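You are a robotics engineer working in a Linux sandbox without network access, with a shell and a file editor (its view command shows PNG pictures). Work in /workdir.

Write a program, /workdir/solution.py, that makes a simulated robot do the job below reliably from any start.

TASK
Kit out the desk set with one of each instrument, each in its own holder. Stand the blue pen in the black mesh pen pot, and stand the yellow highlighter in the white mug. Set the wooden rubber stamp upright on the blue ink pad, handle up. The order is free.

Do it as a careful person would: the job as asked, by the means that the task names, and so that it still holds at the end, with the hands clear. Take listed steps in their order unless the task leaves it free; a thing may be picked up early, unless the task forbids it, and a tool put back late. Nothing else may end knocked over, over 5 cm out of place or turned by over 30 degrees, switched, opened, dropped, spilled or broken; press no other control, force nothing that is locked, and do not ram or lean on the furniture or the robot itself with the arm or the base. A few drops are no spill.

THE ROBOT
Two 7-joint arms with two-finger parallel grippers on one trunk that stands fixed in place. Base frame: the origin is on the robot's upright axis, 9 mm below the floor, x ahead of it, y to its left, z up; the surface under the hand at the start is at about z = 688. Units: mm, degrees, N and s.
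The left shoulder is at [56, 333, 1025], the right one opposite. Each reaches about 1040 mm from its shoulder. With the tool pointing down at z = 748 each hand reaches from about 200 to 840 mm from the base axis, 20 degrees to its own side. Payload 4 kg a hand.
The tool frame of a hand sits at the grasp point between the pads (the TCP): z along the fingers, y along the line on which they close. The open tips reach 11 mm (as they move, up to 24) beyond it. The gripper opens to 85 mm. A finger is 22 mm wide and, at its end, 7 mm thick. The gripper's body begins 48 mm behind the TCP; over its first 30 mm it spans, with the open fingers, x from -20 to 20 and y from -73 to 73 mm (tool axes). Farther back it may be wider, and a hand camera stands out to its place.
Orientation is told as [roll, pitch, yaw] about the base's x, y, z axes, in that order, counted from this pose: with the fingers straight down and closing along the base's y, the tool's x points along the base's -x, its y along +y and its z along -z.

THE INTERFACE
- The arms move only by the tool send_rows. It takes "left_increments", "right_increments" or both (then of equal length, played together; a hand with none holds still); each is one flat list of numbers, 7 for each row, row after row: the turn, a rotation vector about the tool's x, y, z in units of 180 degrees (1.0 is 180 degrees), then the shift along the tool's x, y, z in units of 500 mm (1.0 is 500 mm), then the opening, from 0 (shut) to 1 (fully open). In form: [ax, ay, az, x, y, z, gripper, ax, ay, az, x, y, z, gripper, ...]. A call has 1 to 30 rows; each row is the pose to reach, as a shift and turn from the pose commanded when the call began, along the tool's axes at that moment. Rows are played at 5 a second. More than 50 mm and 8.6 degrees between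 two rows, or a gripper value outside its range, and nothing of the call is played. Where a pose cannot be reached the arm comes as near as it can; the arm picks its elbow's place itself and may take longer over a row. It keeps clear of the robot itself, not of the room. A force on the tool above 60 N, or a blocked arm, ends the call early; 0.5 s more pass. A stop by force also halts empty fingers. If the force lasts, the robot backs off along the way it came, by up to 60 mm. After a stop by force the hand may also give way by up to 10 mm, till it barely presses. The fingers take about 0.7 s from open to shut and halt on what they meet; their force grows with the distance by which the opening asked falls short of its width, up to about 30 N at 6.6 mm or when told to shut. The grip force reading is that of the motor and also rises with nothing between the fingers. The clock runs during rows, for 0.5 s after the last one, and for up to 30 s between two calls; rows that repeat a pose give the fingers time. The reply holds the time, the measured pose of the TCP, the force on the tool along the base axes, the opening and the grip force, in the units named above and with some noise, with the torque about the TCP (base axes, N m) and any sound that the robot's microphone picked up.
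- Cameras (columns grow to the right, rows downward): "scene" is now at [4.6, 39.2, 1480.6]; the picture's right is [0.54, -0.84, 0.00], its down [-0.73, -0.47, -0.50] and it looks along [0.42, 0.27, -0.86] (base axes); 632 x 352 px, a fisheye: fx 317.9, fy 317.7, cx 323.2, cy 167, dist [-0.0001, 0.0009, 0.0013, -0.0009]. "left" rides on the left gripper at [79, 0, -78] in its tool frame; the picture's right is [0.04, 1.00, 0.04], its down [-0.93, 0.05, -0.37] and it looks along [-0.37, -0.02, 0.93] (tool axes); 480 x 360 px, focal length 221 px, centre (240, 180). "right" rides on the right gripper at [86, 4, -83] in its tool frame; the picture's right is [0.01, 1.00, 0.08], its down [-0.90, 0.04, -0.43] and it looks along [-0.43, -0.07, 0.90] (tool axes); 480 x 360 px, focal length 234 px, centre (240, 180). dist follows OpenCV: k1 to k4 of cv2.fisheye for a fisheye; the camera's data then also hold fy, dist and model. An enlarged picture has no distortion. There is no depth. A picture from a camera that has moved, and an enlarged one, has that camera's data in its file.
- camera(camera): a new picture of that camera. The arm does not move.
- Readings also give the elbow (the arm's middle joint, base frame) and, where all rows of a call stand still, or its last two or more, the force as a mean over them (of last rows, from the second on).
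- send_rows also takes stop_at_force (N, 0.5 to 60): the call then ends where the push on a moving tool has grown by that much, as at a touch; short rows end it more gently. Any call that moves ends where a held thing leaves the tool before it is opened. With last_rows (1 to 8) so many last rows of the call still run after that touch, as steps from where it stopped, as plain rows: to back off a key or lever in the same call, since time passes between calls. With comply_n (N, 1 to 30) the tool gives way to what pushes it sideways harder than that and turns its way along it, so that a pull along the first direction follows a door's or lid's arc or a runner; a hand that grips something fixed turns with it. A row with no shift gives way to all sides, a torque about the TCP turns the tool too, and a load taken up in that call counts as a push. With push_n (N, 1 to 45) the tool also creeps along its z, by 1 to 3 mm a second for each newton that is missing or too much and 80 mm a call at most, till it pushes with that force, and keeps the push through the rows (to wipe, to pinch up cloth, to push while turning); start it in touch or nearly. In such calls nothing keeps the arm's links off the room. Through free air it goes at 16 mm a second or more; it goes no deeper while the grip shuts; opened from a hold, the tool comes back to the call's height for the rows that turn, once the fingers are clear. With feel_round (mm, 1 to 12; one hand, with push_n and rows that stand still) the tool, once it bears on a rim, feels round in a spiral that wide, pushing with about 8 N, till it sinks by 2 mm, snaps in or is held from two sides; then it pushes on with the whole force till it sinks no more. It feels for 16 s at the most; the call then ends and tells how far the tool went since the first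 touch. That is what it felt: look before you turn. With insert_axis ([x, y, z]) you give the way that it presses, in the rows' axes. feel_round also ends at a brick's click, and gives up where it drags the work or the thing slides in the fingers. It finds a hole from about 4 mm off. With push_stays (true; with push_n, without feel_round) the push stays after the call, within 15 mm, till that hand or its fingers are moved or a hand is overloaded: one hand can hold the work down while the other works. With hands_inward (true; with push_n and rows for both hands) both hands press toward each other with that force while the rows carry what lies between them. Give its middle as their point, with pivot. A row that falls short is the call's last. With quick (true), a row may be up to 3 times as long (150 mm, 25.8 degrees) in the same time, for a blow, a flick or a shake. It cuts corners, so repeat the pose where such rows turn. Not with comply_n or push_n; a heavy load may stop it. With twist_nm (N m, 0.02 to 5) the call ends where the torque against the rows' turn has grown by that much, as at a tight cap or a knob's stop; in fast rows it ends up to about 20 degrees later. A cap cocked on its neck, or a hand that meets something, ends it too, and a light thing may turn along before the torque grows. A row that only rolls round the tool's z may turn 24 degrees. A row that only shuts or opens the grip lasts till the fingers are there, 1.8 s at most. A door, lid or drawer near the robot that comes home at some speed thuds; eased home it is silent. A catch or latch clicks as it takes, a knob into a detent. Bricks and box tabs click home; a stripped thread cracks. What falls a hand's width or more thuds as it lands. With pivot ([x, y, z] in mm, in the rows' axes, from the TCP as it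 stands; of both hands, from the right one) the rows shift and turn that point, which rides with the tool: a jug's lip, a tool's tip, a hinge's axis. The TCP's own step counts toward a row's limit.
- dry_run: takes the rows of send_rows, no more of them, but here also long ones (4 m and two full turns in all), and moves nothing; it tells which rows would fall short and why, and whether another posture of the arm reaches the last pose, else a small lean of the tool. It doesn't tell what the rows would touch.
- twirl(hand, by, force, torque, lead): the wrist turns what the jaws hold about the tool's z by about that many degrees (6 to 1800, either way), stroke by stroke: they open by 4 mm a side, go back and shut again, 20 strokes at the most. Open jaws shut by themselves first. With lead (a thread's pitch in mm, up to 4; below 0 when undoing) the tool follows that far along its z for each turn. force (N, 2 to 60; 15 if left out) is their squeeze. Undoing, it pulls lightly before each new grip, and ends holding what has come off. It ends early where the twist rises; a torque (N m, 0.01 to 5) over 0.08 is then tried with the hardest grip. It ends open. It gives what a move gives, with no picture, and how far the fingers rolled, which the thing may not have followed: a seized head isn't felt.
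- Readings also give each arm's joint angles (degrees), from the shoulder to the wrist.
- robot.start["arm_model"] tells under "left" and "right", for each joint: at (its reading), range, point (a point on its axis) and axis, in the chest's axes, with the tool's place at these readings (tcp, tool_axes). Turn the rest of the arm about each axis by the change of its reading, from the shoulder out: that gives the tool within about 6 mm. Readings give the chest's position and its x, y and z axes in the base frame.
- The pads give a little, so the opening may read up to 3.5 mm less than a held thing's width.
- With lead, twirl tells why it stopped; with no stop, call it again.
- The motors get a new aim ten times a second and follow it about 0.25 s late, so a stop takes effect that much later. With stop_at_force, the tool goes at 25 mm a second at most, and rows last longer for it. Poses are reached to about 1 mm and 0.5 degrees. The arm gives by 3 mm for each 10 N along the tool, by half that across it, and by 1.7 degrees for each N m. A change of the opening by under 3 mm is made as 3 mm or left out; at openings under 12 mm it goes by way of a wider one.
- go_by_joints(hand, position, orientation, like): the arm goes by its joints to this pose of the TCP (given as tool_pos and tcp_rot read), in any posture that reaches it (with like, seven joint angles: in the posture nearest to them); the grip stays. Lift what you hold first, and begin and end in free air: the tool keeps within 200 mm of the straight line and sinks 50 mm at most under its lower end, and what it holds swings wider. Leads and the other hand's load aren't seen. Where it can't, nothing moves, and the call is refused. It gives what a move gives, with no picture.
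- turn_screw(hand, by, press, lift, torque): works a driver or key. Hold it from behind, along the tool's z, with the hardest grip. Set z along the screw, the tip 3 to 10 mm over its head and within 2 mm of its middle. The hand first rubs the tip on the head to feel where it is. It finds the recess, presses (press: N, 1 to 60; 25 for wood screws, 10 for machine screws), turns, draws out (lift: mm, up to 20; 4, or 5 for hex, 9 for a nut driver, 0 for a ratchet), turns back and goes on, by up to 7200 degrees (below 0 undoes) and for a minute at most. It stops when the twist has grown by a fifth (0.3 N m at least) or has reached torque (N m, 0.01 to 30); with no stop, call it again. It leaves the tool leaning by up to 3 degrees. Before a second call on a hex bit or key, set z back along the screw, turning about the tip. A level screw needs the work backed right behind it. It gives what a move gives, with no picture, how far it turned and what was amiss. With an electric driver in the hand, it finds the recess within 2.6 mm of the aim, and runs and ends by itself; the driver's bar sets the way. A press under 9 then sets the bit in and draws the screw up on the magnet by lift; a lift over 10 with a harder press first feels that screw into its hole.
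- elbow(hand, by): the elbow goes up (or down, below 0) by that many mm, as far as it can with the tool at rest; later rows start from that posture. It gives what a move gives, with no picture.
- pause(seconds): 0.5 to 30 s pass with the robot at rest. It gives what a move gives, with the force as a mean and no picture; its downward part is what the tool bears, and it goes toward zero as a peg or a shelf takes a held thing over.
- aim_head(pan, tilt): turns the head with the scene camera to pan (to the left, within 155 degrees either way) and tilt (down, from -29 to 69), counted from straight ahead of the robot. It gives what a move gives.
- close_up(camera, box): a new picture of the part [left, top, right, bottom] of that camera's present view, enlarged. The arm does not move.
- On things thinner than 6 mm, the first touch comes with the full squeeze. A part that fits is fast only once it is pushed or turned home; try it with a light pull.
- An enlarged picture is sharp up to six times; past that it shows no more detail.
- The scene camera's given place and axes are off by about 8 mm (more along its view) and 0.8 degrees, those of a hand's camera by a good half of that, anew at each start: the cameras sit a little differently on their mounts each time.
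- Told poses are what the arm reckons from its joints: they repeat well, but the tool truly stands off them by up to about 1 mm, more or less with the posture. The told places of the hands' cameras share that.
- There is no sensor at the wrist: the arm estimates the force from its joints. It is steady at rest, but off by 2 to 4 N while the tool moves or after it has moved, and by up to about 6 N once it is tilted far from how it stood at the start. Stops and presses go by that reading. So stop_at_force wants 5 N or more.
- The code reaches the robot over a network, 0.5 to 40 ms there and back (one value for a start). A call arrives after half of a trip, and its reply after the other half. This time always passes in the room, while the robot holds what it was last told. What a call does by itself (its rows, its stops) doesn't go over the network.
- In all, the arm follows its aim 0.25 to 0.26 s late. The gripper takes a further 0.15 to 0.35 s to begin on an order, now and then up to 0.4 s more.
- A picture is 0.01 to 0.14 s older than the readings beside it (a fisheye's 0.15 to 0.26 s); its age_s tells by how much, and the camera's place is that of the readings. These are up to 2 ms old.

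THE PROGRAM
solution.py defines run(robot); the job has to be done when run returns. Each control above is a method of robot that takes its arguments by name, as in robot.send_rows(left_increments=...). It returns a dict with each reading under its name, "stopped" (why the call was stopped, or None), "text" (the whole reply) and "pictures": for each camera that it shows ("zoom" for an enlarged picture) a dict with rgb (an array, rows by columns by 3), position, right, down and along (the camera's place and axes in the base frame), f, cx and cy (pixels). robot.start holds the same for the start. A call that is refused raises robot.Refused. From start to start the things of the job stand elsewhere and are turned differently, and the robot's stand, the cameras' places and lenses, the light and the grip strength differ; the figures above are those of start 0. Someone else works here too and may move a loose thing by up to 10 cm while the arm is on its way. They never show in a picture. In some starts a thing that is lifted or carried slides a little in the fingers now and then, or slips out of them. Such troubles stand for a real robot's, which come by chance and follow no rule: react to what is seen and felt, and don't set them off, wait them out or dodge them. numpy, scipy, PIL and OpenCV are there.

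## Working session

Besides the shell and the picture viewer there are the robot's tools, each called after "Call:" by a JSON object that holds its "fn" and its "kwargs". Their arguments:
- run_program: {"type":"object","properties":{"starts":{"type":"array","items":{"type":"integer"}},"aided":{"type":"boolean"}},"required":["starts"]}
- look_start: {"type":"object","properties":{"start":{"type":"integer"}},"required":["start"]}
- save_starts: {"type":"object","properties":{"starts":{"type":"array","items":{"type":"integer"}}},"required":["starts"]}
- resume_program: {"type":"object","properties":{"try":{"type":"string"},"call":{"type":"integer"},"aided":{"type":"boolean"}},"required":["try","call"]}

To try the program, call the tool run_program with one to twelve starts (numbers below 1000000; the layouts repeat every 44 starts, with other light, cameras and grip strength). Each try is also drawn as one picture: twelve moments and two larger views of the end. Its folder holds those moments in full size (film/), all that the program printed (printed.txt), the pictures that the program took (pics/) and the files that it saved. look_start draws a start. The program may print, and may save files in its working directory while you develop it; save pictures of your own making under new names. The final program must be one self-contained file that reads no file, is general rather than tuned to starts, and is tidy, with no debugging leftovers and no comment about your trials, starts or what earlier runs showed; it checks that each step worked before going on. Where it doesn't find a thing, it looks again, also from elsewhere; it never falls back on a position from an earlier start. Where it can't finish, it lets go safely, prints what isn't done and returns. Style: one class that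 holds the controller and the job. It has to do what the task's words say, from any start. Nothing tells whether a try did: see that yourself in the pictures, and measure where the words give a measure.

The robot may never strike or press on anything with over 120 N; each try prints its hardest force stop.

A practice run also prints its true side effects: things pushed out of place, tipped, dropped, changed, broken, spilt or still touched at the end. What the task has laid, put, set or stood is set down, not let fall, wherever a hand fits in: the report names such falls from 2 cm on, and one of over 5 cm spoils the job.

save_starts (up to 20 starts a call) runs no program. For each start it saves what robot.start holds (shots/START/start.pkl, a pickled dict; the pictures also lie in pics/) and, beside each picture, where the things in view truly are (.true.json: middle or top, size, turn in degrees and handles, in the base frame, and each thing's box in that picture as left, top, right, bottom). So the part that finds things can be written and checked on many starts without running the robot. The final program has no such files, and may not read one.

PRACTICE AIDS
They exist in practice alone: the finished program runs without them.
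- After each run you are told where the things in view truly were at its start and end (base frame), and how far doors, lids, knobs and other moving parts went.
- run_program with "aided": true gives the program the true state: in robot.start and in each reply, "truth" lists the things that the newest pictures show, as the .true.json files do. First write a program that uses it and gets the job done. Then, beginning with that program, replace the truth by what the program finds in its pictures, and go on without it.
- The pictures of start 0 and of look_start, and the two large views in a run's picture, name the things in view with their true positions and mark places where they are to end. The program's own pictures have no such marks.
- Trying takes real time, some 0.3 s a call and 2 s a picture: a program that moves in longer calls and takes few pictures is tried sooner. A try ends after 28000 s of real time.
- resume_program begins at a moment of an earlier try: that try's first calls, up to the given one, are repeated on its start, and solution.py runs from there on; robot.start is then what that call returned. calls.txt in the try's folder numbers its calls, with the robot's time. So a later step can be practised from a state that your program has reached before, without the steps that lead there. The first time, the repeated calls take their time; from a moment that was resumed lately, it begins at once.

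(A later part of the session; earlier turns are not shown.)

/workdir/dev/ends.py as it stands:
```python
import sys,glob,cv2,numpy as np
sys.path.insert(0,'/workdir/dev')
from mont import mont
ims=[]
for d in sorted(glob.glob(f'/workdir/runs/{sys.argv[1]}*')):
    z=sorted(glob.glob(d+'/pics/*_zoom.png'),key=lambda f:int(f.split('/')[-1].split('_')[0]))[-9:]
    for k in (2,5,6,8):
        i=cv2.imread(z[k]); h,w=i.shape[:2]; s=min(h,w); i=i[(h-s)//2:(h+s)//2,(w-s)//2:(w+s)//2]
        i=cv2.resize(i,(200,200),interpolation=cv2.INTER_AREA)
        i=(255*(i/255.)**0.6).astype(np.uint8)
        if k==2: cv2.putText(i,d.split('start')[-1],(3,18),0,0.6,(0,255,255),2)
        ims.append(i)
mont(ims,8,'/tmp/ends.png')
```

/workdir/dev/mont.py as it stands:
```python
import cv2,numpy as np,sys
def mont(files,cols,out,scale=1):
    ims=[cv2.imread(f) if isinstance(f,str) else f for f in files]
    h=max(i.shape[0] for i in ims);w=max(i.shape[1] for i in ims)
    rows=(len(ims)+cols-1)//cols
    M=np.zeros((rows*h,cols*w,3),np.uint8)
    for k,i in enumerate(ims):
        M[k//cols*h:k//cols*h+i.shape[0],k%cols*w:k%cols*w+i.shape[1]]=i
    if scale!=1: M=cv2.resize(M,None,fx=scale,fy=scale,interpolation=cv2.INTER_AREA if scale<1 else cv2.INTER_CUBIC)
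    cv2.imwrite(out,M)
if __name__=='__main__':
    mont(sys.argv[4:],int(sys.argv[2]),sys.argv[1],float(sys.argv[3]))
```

View /tmp/ends.png

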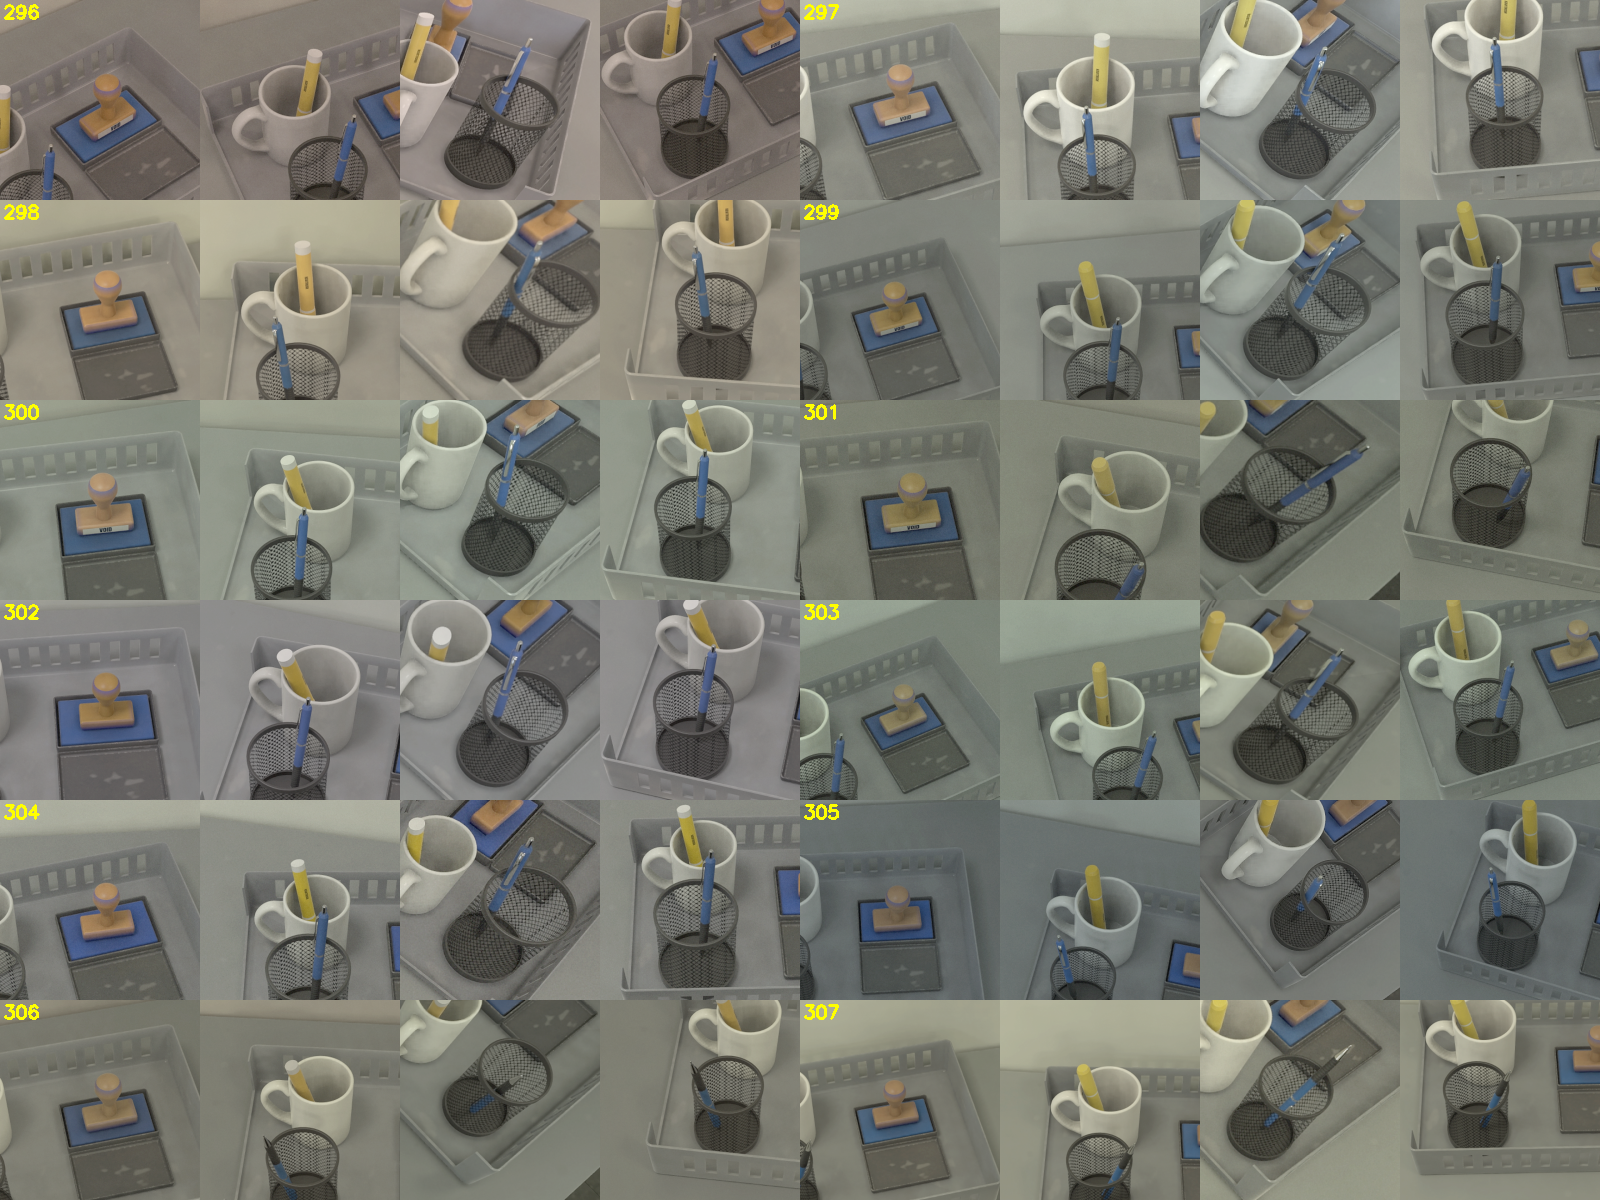

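Call:
{"fn": "run_program", "kwargs": {"starts": [264,265,266,268,270,273,275,277,278,281,284,287]}}

```text
start 264: the program ran to its end; ended at 354 s after 330 calls; force stops 0; side effects: none; picture: runs/038_start264/film.png
truly, at the start (base frame, mm): pen middle [371.0, 320.0, 692.0], turned 170.0 degrees; pen pot middle [382.0, 141.0, 735.0], turned 94.0 degrees; highlighter middle [363.0, -180.0, 696.0], turned 175.0 degrees; mug middle [484.0, 151.0, 737.0], turned 93.0 degrees; rubber stamp middle [483.0, 344.0, 724.0], turned 106.0 degrees; ink pad top [475.0, -6.0, 704.0], turned 91.0 degrees; ink pad middle [442.0, -7.0, 699.0], turned 91.0 degrees; out tray middle [441.0, 58.0, 718.0], turned -179.0 degrees
truly, at the end (base frame, mm): pen middle [374.0, 119.0, 757.0], turned 53.0 degrees; pen pot middle [382.0, 141.0, 735.0], turned 94.0 degrees; highlighter middle [498.0, 148.0, 756.0], turned 46.0 degrees; mug middle [484.0, 151.0, 737.0], turned 93.0 degrees; rubber stamp middle [472.0, -7.0, 740.0], turned 92.0 degrees; ink pad top [475.0, -6.0, 704.0], turned 91.0 degrees; surface cleaner trigger middle [449.0, 720.0, 897.0], turned to -0.0 degrees (shut 0.0, open 20.0)
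truly, parts that move: surface cleaner trigger turns from 0 (shut) to 20 (open) degrees: -0 at the start, -0 to -0 on the way, -0 at the end; right stationery cupboard door turns from 0 (shut) to 108 (open) degrees: 0 at the start, 0 to 0 on the way, 0 at the end; middle stationery cupboard door turns from 0 (shut) to 108 (open) degrees: 0 at the start, 0 to 0 on the way, 0 at the end
Done: stamp to the ink pad
Done: highlighter to the mug
Done: pen to the pen pot

start 265: the program ran to its end; ended at 368 s after 339 calls; force stops 0; side effects: none; picture: runs/038_start265/film.png
truly, at the start (base frame, mm): pen middle [482.0, 376.0, 704.0], turned -40.0 degrees; pen pot middle [503.0, 106.0, 752.0], turned 81.0 degrees; highlighter middle [581.0, -399.0, 707.0], turned 133.0 degrees; mug middle [613.0, 97.0, 749.0], turned 81.0 degrees; rubber stamp middle [666.0, 235.0, 736.0], turned -136.0 degrees; ink pad top [571.0, -66.0, 715.0], turned 81.0 degrees; sponge middle [493.0, 481.0, 714.0]; ink pad middle [539.0, -61.0, 710.0], turned 81.0 degrees; out tray middle [549.0, 8.0, 731.0], turned 171.0 degrees
truly, at the end (base frame, mm): pen middle [491.0, 82.0, 778.0], turned -115.0 degrees; pen pot middle [503.0, 105.0, 752.0], turned 81.0 degrees; highlighter middle [629.0, 77.0, 769.0], turned -15.0 degrees; mug middle [613.0, 97.0, 749.0], turned 81.0 degrees; rubber stamp middle [570.0, -63.0, 753.0], turned -100.0 degrees; ink pad top [571.0, -66.0, 715.0], turned 81.0 degrees
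truly, parts that move: surface cleaner trigger turns from 0 (shut) to 20 (open) degrees: -0 at the start, -0 to -0 on the way, -0 at the end; right stationery cupboard door turns from 0 (shut) to 108 (open) degrees: 0 at the start, 0 to 0 on the way, 0 at the end; left stationery cupboard door turns from 0 (shut) to 108 (open) degrees: 0 at the start, 0 to 0 on the way, 0 at the end
Done: stamp to the ink pad
Done: highlighter to the mug
Done: pen to the pen pot

start 266: the program ran to its end; ended at 405 s after 362 calls; force stops 0; side effects: none; picture: runs/038_start266/film.png
truly, at the start (base frame, mm): pen middle [479.0, 365.0, 781.0], turned 139.0 degrees; pen pot middle [493.0, 13.0, 831.0], turned 94.0 degrees; highlighter middle [496.0, -377.0, 784.0], turned -44.0 degrees; mug middle [612.0, 30.0, 830.0], turned 94.0 degrees; rubber stamp middle [663.0, 198.0, 817.0], turned 148.0 degrees; ink pad top [610.0, -153.0, 796.0], turned 94.0 degrees; out tray middle [565.0, -80.0, 811.0], turned -176.0 degrees; ink pad middle [571.0, -156.0, 789.0], turned 94.0 degrees
truly, at the end (base frame, mm): pen middle [486.0, -17.0, 856.0], turned 81.0 degrees; pen pot middle [492.0, 10.0, 831.0], turned 94.0 degrees; highlighter middle [631.0, -1.0, 852.0], turned -27.0 degrees; mug middle [612.0, 30.0, 830.0], turned 94.0 degrees; rubber stamp middle [611.0, -153.0, 838.0], turned 96.0 degrees; ink pad top [610.0, -153.0, 796.0], turned 94.0 degrees; surface cleaner trigger middle [503.0, 768.0, 1018.0], turned to -0.0 degrees (shut 0.0, open 20.0); surface cleaner middle [522.0, 733.0, 921.0], turned -61.0 degrees; sponge middle [344.0, 581.0, 793.0]
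truly, parts that move: surface cleaner trigger turns from 0 (shut) to 20 (open) degrees: -0 at the start, -0 to -0 on the way, -0 at the end; right stationery cupboard door turns from 0 (shut) to 108 (open) degrees: 0 at the start, 0 to 0 on the way, 0 at the end
Setback: the pen has slipped from the fingers
Done: stamp to the ink pad
Done: highlighter to the mug
Done: pen to the pen pot

start 268: the program ran to its end; ended at 622 s after 506 calls; force stops 0; side effects: none; picture: runs/038_start268/film.png
truly, at the start (base frame, mm): pen middle [655.0, 304.0, 766.0], turned -28.0 degrees; pen pot middle [604.0, 19.0, 817.0], turned 83.0 degrees; highlighter middle [410.0, -505.0, 769.0], turned 130.0 degrees; mug middle [727.0, 10.0, 811.0], turned 83.0 degrees; rubber stamp middle [840.0, 422.0, 801.0], turned 84.0 degrees; ink pad top [684.0, -171.0, 780.0], turned 83.0 degrees
truly, at the end (base frame, mm): pen middle [623.0, 37.0, 842.0], turned -129.0 degrees; pen pot middle [604.0, 19.0, 817.0], turned 83.0 degrees; highlighter middle [733.0, -22.0, 831.0], turned -59.0 degrees; mug middle [727.0, 10.0, 811.0], turned 83.0 degrees; rubber stamp middle [684.0, -173.0, 821.0], turned 80.0 degrees; ink pad top [684.0, -171.0, 780.0], turned 83.0 degrees; surface cleaner trigger middle [650.0, 670.0, 997.0], turned to -0.0 degrees (shut 0.0, open 20.0); surface cleaner middle [643.0, 632.0, 902.0], turned -101.0 degrees; magazine file middle [595.0, -695.0, 915.0], turned -108.0 degrees
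truly, parts that move: surface cleaner trigger turns from 0 (shut) to 20 (open) degrees: -0 at the start, -0 to -0 on the way, -0 at the end; right stationery cupboard door turns from 0 (shut) to 108 (open) degrees: 0 at the start, 0 to 0 on the way, 0 at the end
Setback: the highlighter is no longer where it was
Setback: the highlighter has slipped from the fingers
Setback: the pen has slipped from the fingers
Setback: the pen has slipped from the fingers
Done: stamp to the ink pad
Done: highlighter to the mug
Done: pen to the pen pot

start 270: the program ran to its end; ended at 357 s after 336 calls; force stops 0; side effects: none; picture: runs/038_start270/film.png
truly, at the start (base frame, mm): pen middle [468.0, 173.0, 694.0], turned -166.0 degrees; pen pot middle [497.0, -21.0, 739.0], turned 91.0 degrees; highlighter middle [453.0, -355.0, 697.0], turned -173.0 degrees; mug middle [598.0, -15.0, 736.0], turned 92.0 degrees; rubber stamp middle [613.0, 189.0, 726.0], turned 86.0 degrees; ink pad top [585.0, -171.0, 706.0], turned 90.0 degrees; sponge middle [521.0, 319.0, 705.0]
truly, at the end (base frame, mm): pen middle [515.0, -6.0, 762.0], turned -130.0 degrees; pen pot middle [497.0, -21.0, 739.0], turned 91.0 degrees; highlighter middle [607.0, -49.0, 755.0], turned 124.0 degrees; mug middle [598.0, -15.0, 736.0], turned 92.0 degrees; rubber stamp middle [586.0, -167.0, 743.0], turned 90.0 degrees; ink pad top [585.0, -171.0, 706.0], turned 90.0 degrees; surface cleaner trigger middle [587.0, 512.0, 904.0], turned to -0.0 degrees (shut 0.0, open 20.0)
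truly, parts that move: surface cleaner trigger turns from 0 (shut) to 20 (open) degrees: -0 at the start, -0 to -0 on the way, -0 at the end; right stationery cupboard door turns from 0 (shut) to 108 (open) degrees: 0 at the start, 0 to 0 on the way, 0 at the end; left stationery cupboard door turns from 0 (shut) to 108 (open) degrees: 0 at the start, 0 to 0 on the way, 0 at the end
Done: stamp to the ink pad
Done: highlighter to the mug
Done: pen to the pen pot

start 273: the program ran to its end; ended at 349 s after 334 calls; force stops 0; side effects: none; picture: runs/038_start273/film.png
truly, at the start (base frame, mm): pen middle [407.0, 260.0, 768.0], turned -55.0 degrees; pen pot middle [409.0, -103.0, 822.0], turned 88.0 degrees; highlighter middle [565.0, -558.0, 771.0], turned -131.0 degrees; mug middle [530.0, -99.0, 817.0], turned 88.0 degrees; rubber stamp middle [589.0, 262.0, 803.0], turned -152.0 degrees; ink pad top [505.0, -283.0, 780.0], turned 88.0 degrees; out tray middle [471.0, -204.0, 798.0], turned 178.0 degrees; ink pad middle [468.0, -281.0, 774.0], turned 88.0 degrees
truly, at the end (base frame, mm): pen middle [429.0, -124.0, 850.0], turned -44.0 degrees; pen pot middle [409.0, -103.0, 822.0], turned 88.0 degrees; highlighter middle [529.0, -113.0, 833.0], turned -90.0 degrees; mug middle [530.0, -99.0, 817.0], turned 88.0 degrees; rubber stamp middle [505.0, -286.0, 821.0], turned 86.0 degrees; ink pad top [505.0, -284.0, 780.0], turned 88.0 degrees; surface cleaner trigger middle [373.0, 627.0, 999.0], turned to -0.0 degrees (shut 0.0, open 20.0); surface cleaner middle [407.0, 608.0, 904.0], turned -29.0 degrees
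truly, parts that move: surface cleaner trigger turns from 0 (shut) to 20 (open) degrees: -0 at the start, -0 to -0 on the way, -0 at the end
Done: stamp to the ink pad
Done: highlighter to the mug
Done: pen to the pen pot

start 275: the program ran to its end; ended at 372 s after 339 calls; force stops 0; side effects: none; picture: runs/038_start275/film.png
truly, at the start (base frame, mm): pen middle [506.0, 156.0, 795.0], turned 150.0 degrees; pen pot middle [477.0, -38.0, 846.0], turned 96.0 degrees; highlighter middle [425.0, -424.0, 798.0], turned -93.0 degrees; mug middle [601.0, -17.0, 843.0], turned 96.0 degrees; rubber stamp middle [487.0, 418.0, 832.0], turned -161.0 degrees; ink pad top [603.0, -208.0, 811.0], turned 96.0 degrees; sponge middle [410.0, 370.0, 807.0]
truly, at the end (base frame, mm): pen middle [472.0, -11.0, 872.0], turned 106.0 degrees; pen pot middle [477.0, -38.0, 846.0], turned 96.0 degrees; highlighter middle [596.0, -16.0, 863.0], turned 104.0 degrees; mug middle [601.0, -17.0, 843.0], turned 96.0 degrees; rubber stamp middle [601.0, -206.0, 852.0], turned 96.0 degrees; ink pad top [603.0, -208.0, 811.0], turned 96.0 degrees; surface cleaner trigger middle [525.0, 566.0, 1031.0], turned to -0.0 degrees (shut 0.0, open 20.0); surface cleaner middle [558.0, 545.0, 934.0], turned -32.0 degrees; sponge middle [410.0, 370.0, 807.0]
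truly, parts that move: surface cleaner trigger turns from 0 (shut) to 20 (open) degrees: -0 at the start, -0 to -0 on the way, -0 at the end
Done: stamp to the ink pad
Done: highlighter to the mug
Done: pen to the pen pot

start 277: the program ran to its end; ended at 339 s after 331 calls; force stops 0; side effects: none; picture: runs/038_start277/film.png
truly, at the start (base frame, mm): pen middle [350.0, 234.0, 759.0], turned 171.0 degrees; pen pot middle [384.0, 17.0, 806.0], turned 90.0 degrees; highlighter middle [321.0, -356.0, 762.0], turned 170.0 degrees; mug middle [492.0, 24.0, 803.0], turned 90.0 degrees; rubber stamp middle [497.0, 212.0, 794.0], turned 83.0 degrees; ink pad top [481.0, -141.0, 773.0], turned 90.0 degrees; ink pad middle [442.0, -140.0, 766.0], turned 90.0 degrees; out tray middle [442.0, -72.0, 786.0], turned 180.0 degrees
truly, at the end (base frame, mm): pen middle [403.0, 35.0, 831.0], turned -132.0 degrees; pen pot middle [384.0, 17.0, 806.0], turned 90.0 degrees; highlighter middle [507.0, -5.0, 822.0], turned 136.0 degrees; mug middle [492.0, 23.0, 803.0], turned 89.0 degrees; rubber stamp middle [477.0, -141.0, 813.0], turned 89.0 degrees; ink pad top [482.0, -141.0, 773.0], turned 90.0 degrees; surface cleaner trigger middle [482.0, 581.0, 985.0], turned to -0.0 degrees (shut 0.0, open 20.0); surface cleaner middle [518.0, 567.0, 892.0], turned -21.0 degrees; magazine file middle [456.0, -698.0, 909.0], turned -57.0 degrees
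truly, parts that move: surface cleaner trigger turns from 0 (shut) to 20 (open) degrees: -0 at the start, -0 to -0 on the way, -0 at the end
Done: stamp to the ink pad
Done: highlighter to the mug
Done: pen to the pen pot

start 278: the program ran to its end; ended at 370 s after 342 calls; force stops 0; side effects: none; picture: runs/038_start278/film.png
truly, at the start (base frame, mm): pen middle [654.0, 354.0, 770.0], turned 101.0 degrees; pen pot middle [462.0, 125.0, 821.0], turned 92.0 degrees; highlighter middle [436.0, -444.0, 773.0], turned 48.0 degrees; mug middle [569.0, 137.0, 815.0], turned 92.0 degrees; rubber stamp middle [410.0, 330.0, 805.0], turned -160.0 degrees; ink pad top [563.0, -27.0, 784.0], turned 92.0 degrees; ink pad middle [528.0, -29.0, 778.0], turned 92.0 degrees; out tray middle [525.0, 40.0, 797.0], turned -178.0 degrees
truly, at the end (base frame, mm): pen middle [455.0, 97.0, 848.0], turned -103.0 degrees; pen pot middle [462.0, 124.0, 821.0], turned 92.0 degrees; highlighter middle [569.0, 140.0, 836.0], turned 92.0 degrees; mug middle [569.0, 137.0, 815.0], turned 92.0 degrees; rubber stamp middle [564.0, -29.0, 825.0], turned 93.0 degrees; ink pad top [563.0, -27.0, 784.0], turned 92.0 degrees; surface cleaner trigger middle [513.0, 727.0, 998.0], turned to -0.0 degrees (shut 0.0, open 20.0); magazine file middle [456.0, -655.0, 921.0], turned -93.0 degrees; surface cleaner middle [506.0, 690.0, 905.0], turned -100.0 degrees; sponge middle [454.0, 513.0, 782.0]
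truly, parts that move: surface cleaner trigger turns from 0 (shut) to 20 (open) degrees: -0 at the start, -0 to -0 on the way, -0 at the end; right stationery cupboard door turns from 0 (shut) to 108 (open) degrees: 0 at the start, 0 to 0 on the way, 0 at the end
Done: stamp to the ink pad
Done: highlighter to the mug
Done: pen to the pen pot

start 281: the program ran to its end; ended at 489 s after 421 calls; force stops 0; side effects: none; picture: runs/038_start281/film.png
truly, at the start (base frame, mm): pen middle [569.0, 150.0, 792.0], turned -111.0 degrees; pen pot middle [429.0, -47.0, 842.0], turned 91.0 degrees; highlighter middle [425.0, -571.0, 795.0], turned 38.0 degrees; mug middle [548.0, -38.0, 841.0], turned 91.0 degrees; rubber stamp middle [452.0, 317.0, 828.0], turned -1.0 degrees; ink pad top [533.0, -219.0, 805.0], turned 91.0 degrees; out tray middle [495.0, -144.0, 822.0], turned -179.0 degrees; ink pad middle [496.0, -220.0, 799.0], turned 91.0 degrees
truly, at the end (base frame, mm): pen middle [455.0, -39.0, 867.0], turned -164.0 degrees; pen pot middle [429.0, -47.0, 842.0], turned 91.0 degrees; highlighter middle [543.0, -39.0, 862.0], turned -74.0 degrees; mug middle [548.0, -38.0, 841.0], turned 91.0 degrees; rubber stamp middle [532.0, -217.0, 847.0], turned -90.0 degrees; ink pad top [533.0, -219.0, 805.0], turned 91.0 degrees; surface cleaner trigger middle [508.0, 777.0, 1027.0], turned to -0.0 degrees (shut 0.0, open 20.0); magazine file middle [502.0, -641.0, 943.0], turned -50.0 degrees; surface cleaner middle [521.0, 740.0, 931.0], turned -71.0 degrees; sponge middle [431.0, 526.0, 804.0]
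truly, parts that move: surface cleaner trigger turns from 0 (shut) to 20 (open) degrees: -0 at the start, -0 to -0 on the way, -0 at the end; right stationery cupboard door turns from 0 (shut) to 108 (open) degrees: 0 at the start, 0 to 0 on the way, 0 at the end
Setback: the highlighter is no longer where it was
Done: stamp to the ink pad
Done: highlighter to the mug
Done: pen to the pen pot

start 284: the program ran to its end; ended at 361 s after 338 calls; force stops 0; side effects: none; picture: runs/038_start284/film.png
truly, at the start (base frame, mm): pen middle [295.0, 160.0, 706.0], turned 113.0 degrees; pen pot middle [466.0, 12.0, 751.0], turned 94.0 degrees; highlighter middle [350.0, -230.0, 710.0], turned 107.0 degrees; mug middle [573.0, 27.0, 752.0], turned 94.0 degrees; rubber stamp middle [410.0, 159.0, 738.0], turned 123.0 degrees; ink pad top [568.0, -138.0, 718.0], turned 94.0 degrees; ink pad middle [535.0, -140.0, 713.0], turned 94.0 degrees; out tray middle [530.0, -72.0, 733.0], turned -176.0 degrees; sponge middle [376.0, 410.0, 717.0]; surface cleaner middle [426.0, 527.0, 829.0], turned -74.0 degrees
truly, at the end (base frame, mm): pen middle [488.0, 1.0, 774.0], turned 151.0 degrees; pen pot middle [466.0, 12.0, 751.0], turned 94.0 degrees; highlighter middle [572.0, 29.0, 773.0], turned -81.0 degrees; mug middle [573.0, 27.0, 752.0], turned 94.0 degrees; rubber stamp middle [568.0, -139.0, 755.0], turned 96.0 degrees; ink pad top [569.0, -138.0, 718.0], turned 94.0 degrees; surface cleaner trigger middle [416.0, 560.0, 915.0], turned to -0.0 degrees (shut 0.0, open 20.0); surface cleaner middle [426.0, 527.0, 829.0], turned -74.0 degrees
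truly, parts that move: surface cleaner trigger turns from 0 (shut) to 20 (open) degrees: -0 at the start, -0 to -0 on the way, -0 at the end; middle stationery cupboard door turns from 0 (shut) to 108 (open) degrees: 0 at the start, 0 to 0 on the way, 0 at the end
Done: stamp to the ink pad
Done: highlighter to the mug
Done: pen to the pen pot

start 287: the program ran to its end; ended at 508 s after 493 calls; force stops 0; side effects: none; picture: runs/038_start287/film.png
truly, at the start (base frame, mm): pen middle [621.0, 322.0, 774.0], turned -6.0 degrees; pen pot middle [579.0, 189.0, 828.0], turned 84.0 degrees; highlighter middle [433.0, -340.0, 777.0], turned -73.0 degrees; mug middle [703.0, 185.0, 824.0], turned 84.0 degrees; rubber stamp middle [884.0, 354.0, 809.0], turned -79.0 degrees; ink pad top [665.0, 0.0, 786.0], turned 84.0 degrees
truly, at the end (base frame, mm): pen middle [602.0, 209.0, 856.0], turned 47.0 degrees; pen pot middle [579.0, 189.0, 828.0], turned 84.0 degrees; highlighter middle [710.0, 146.0, 846.0], turned 115.0 degrees; mug middle [703.0, 185.0, 824.0], turned 84.0 degrees; rubber stamp middle [665.0, -1.0, 827.0], turned -94.0 degrees; ink pad top [665.0, 0.0, 786.0], turned 84.0 degrees; surface cleaner trigger middle [700.0, 685.0, 1006.0], turned to -0.0 degrees (shut 0.0, open 20.0); magazine file middle [626.0, -714.0, 928.0], turned -96.0 degrees
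truly, parts that move: surface cleaner trigger turns from 0 (shut) to 20 (open) degrees: -0 at the start, -0 to -0 on the way, -0 at the end
Done: stamp to the ink pad
Done: highlighter to the mug
Done: pen to the pen pot
```

```bash
cd /workdir; python3 dev/ends.py 038; cmp solution.py dev/final_037.py && cmp solution.py runs/038_start287/solution.py && echo "same file"; grep -c slipped runs/03[78]_*/printed.txt | grep -v ":0"; cat runs/03[78]_*/printed.txt | sort | uniq -c
```

```text
same file
runs/037_start296/printed.txt:1
runs/037_start303/printed.txt:1
runs/037_start304/printed.txt:1
runs/037_start305/printed.txt:1
runs/038_start266/printed.txt:1
runs/038_start268/printed.txt:3
     24 Done: highlighter to the mug
     24 Done: pen to the pen pot
     24 Done: stamp to the ink pad
      4 Setback: the highlighter has slipped from the fingers
      3 Setback: the highlighter is no longer where it was
      4 Setback: the pen has slipped from the fingers
```

View /tmp/ends.png

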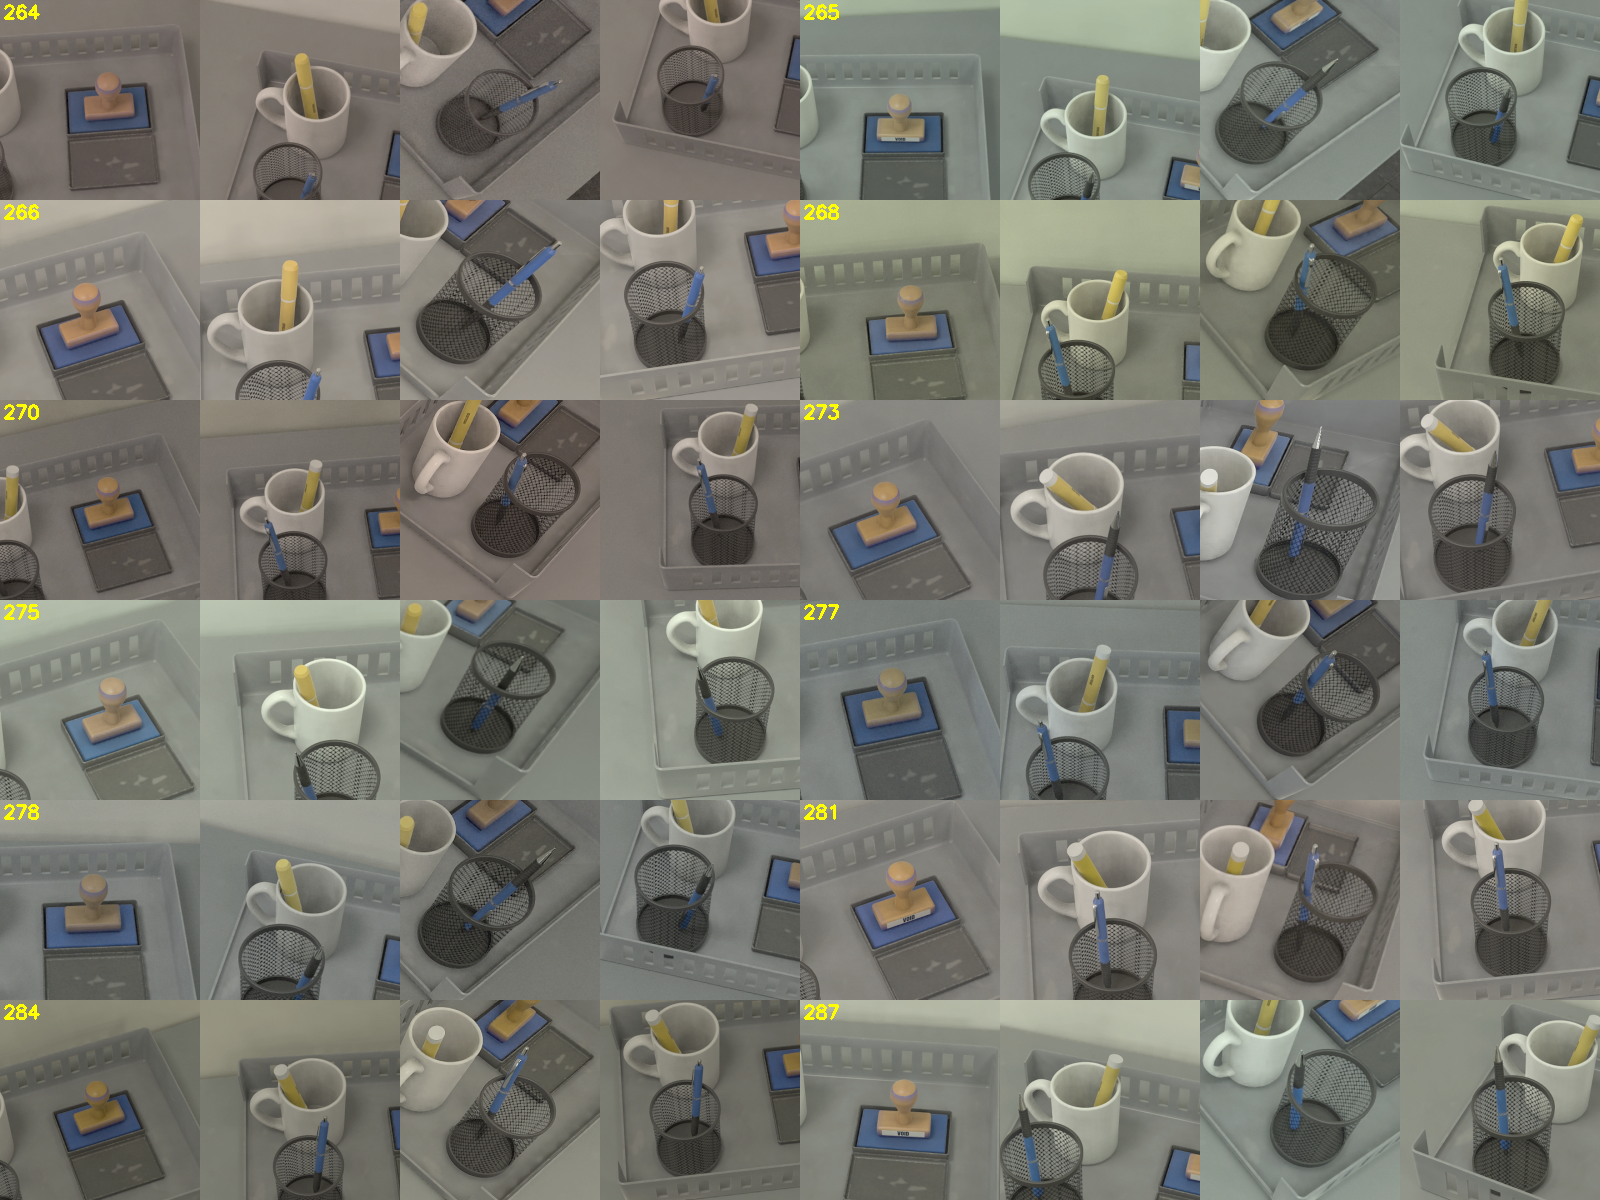

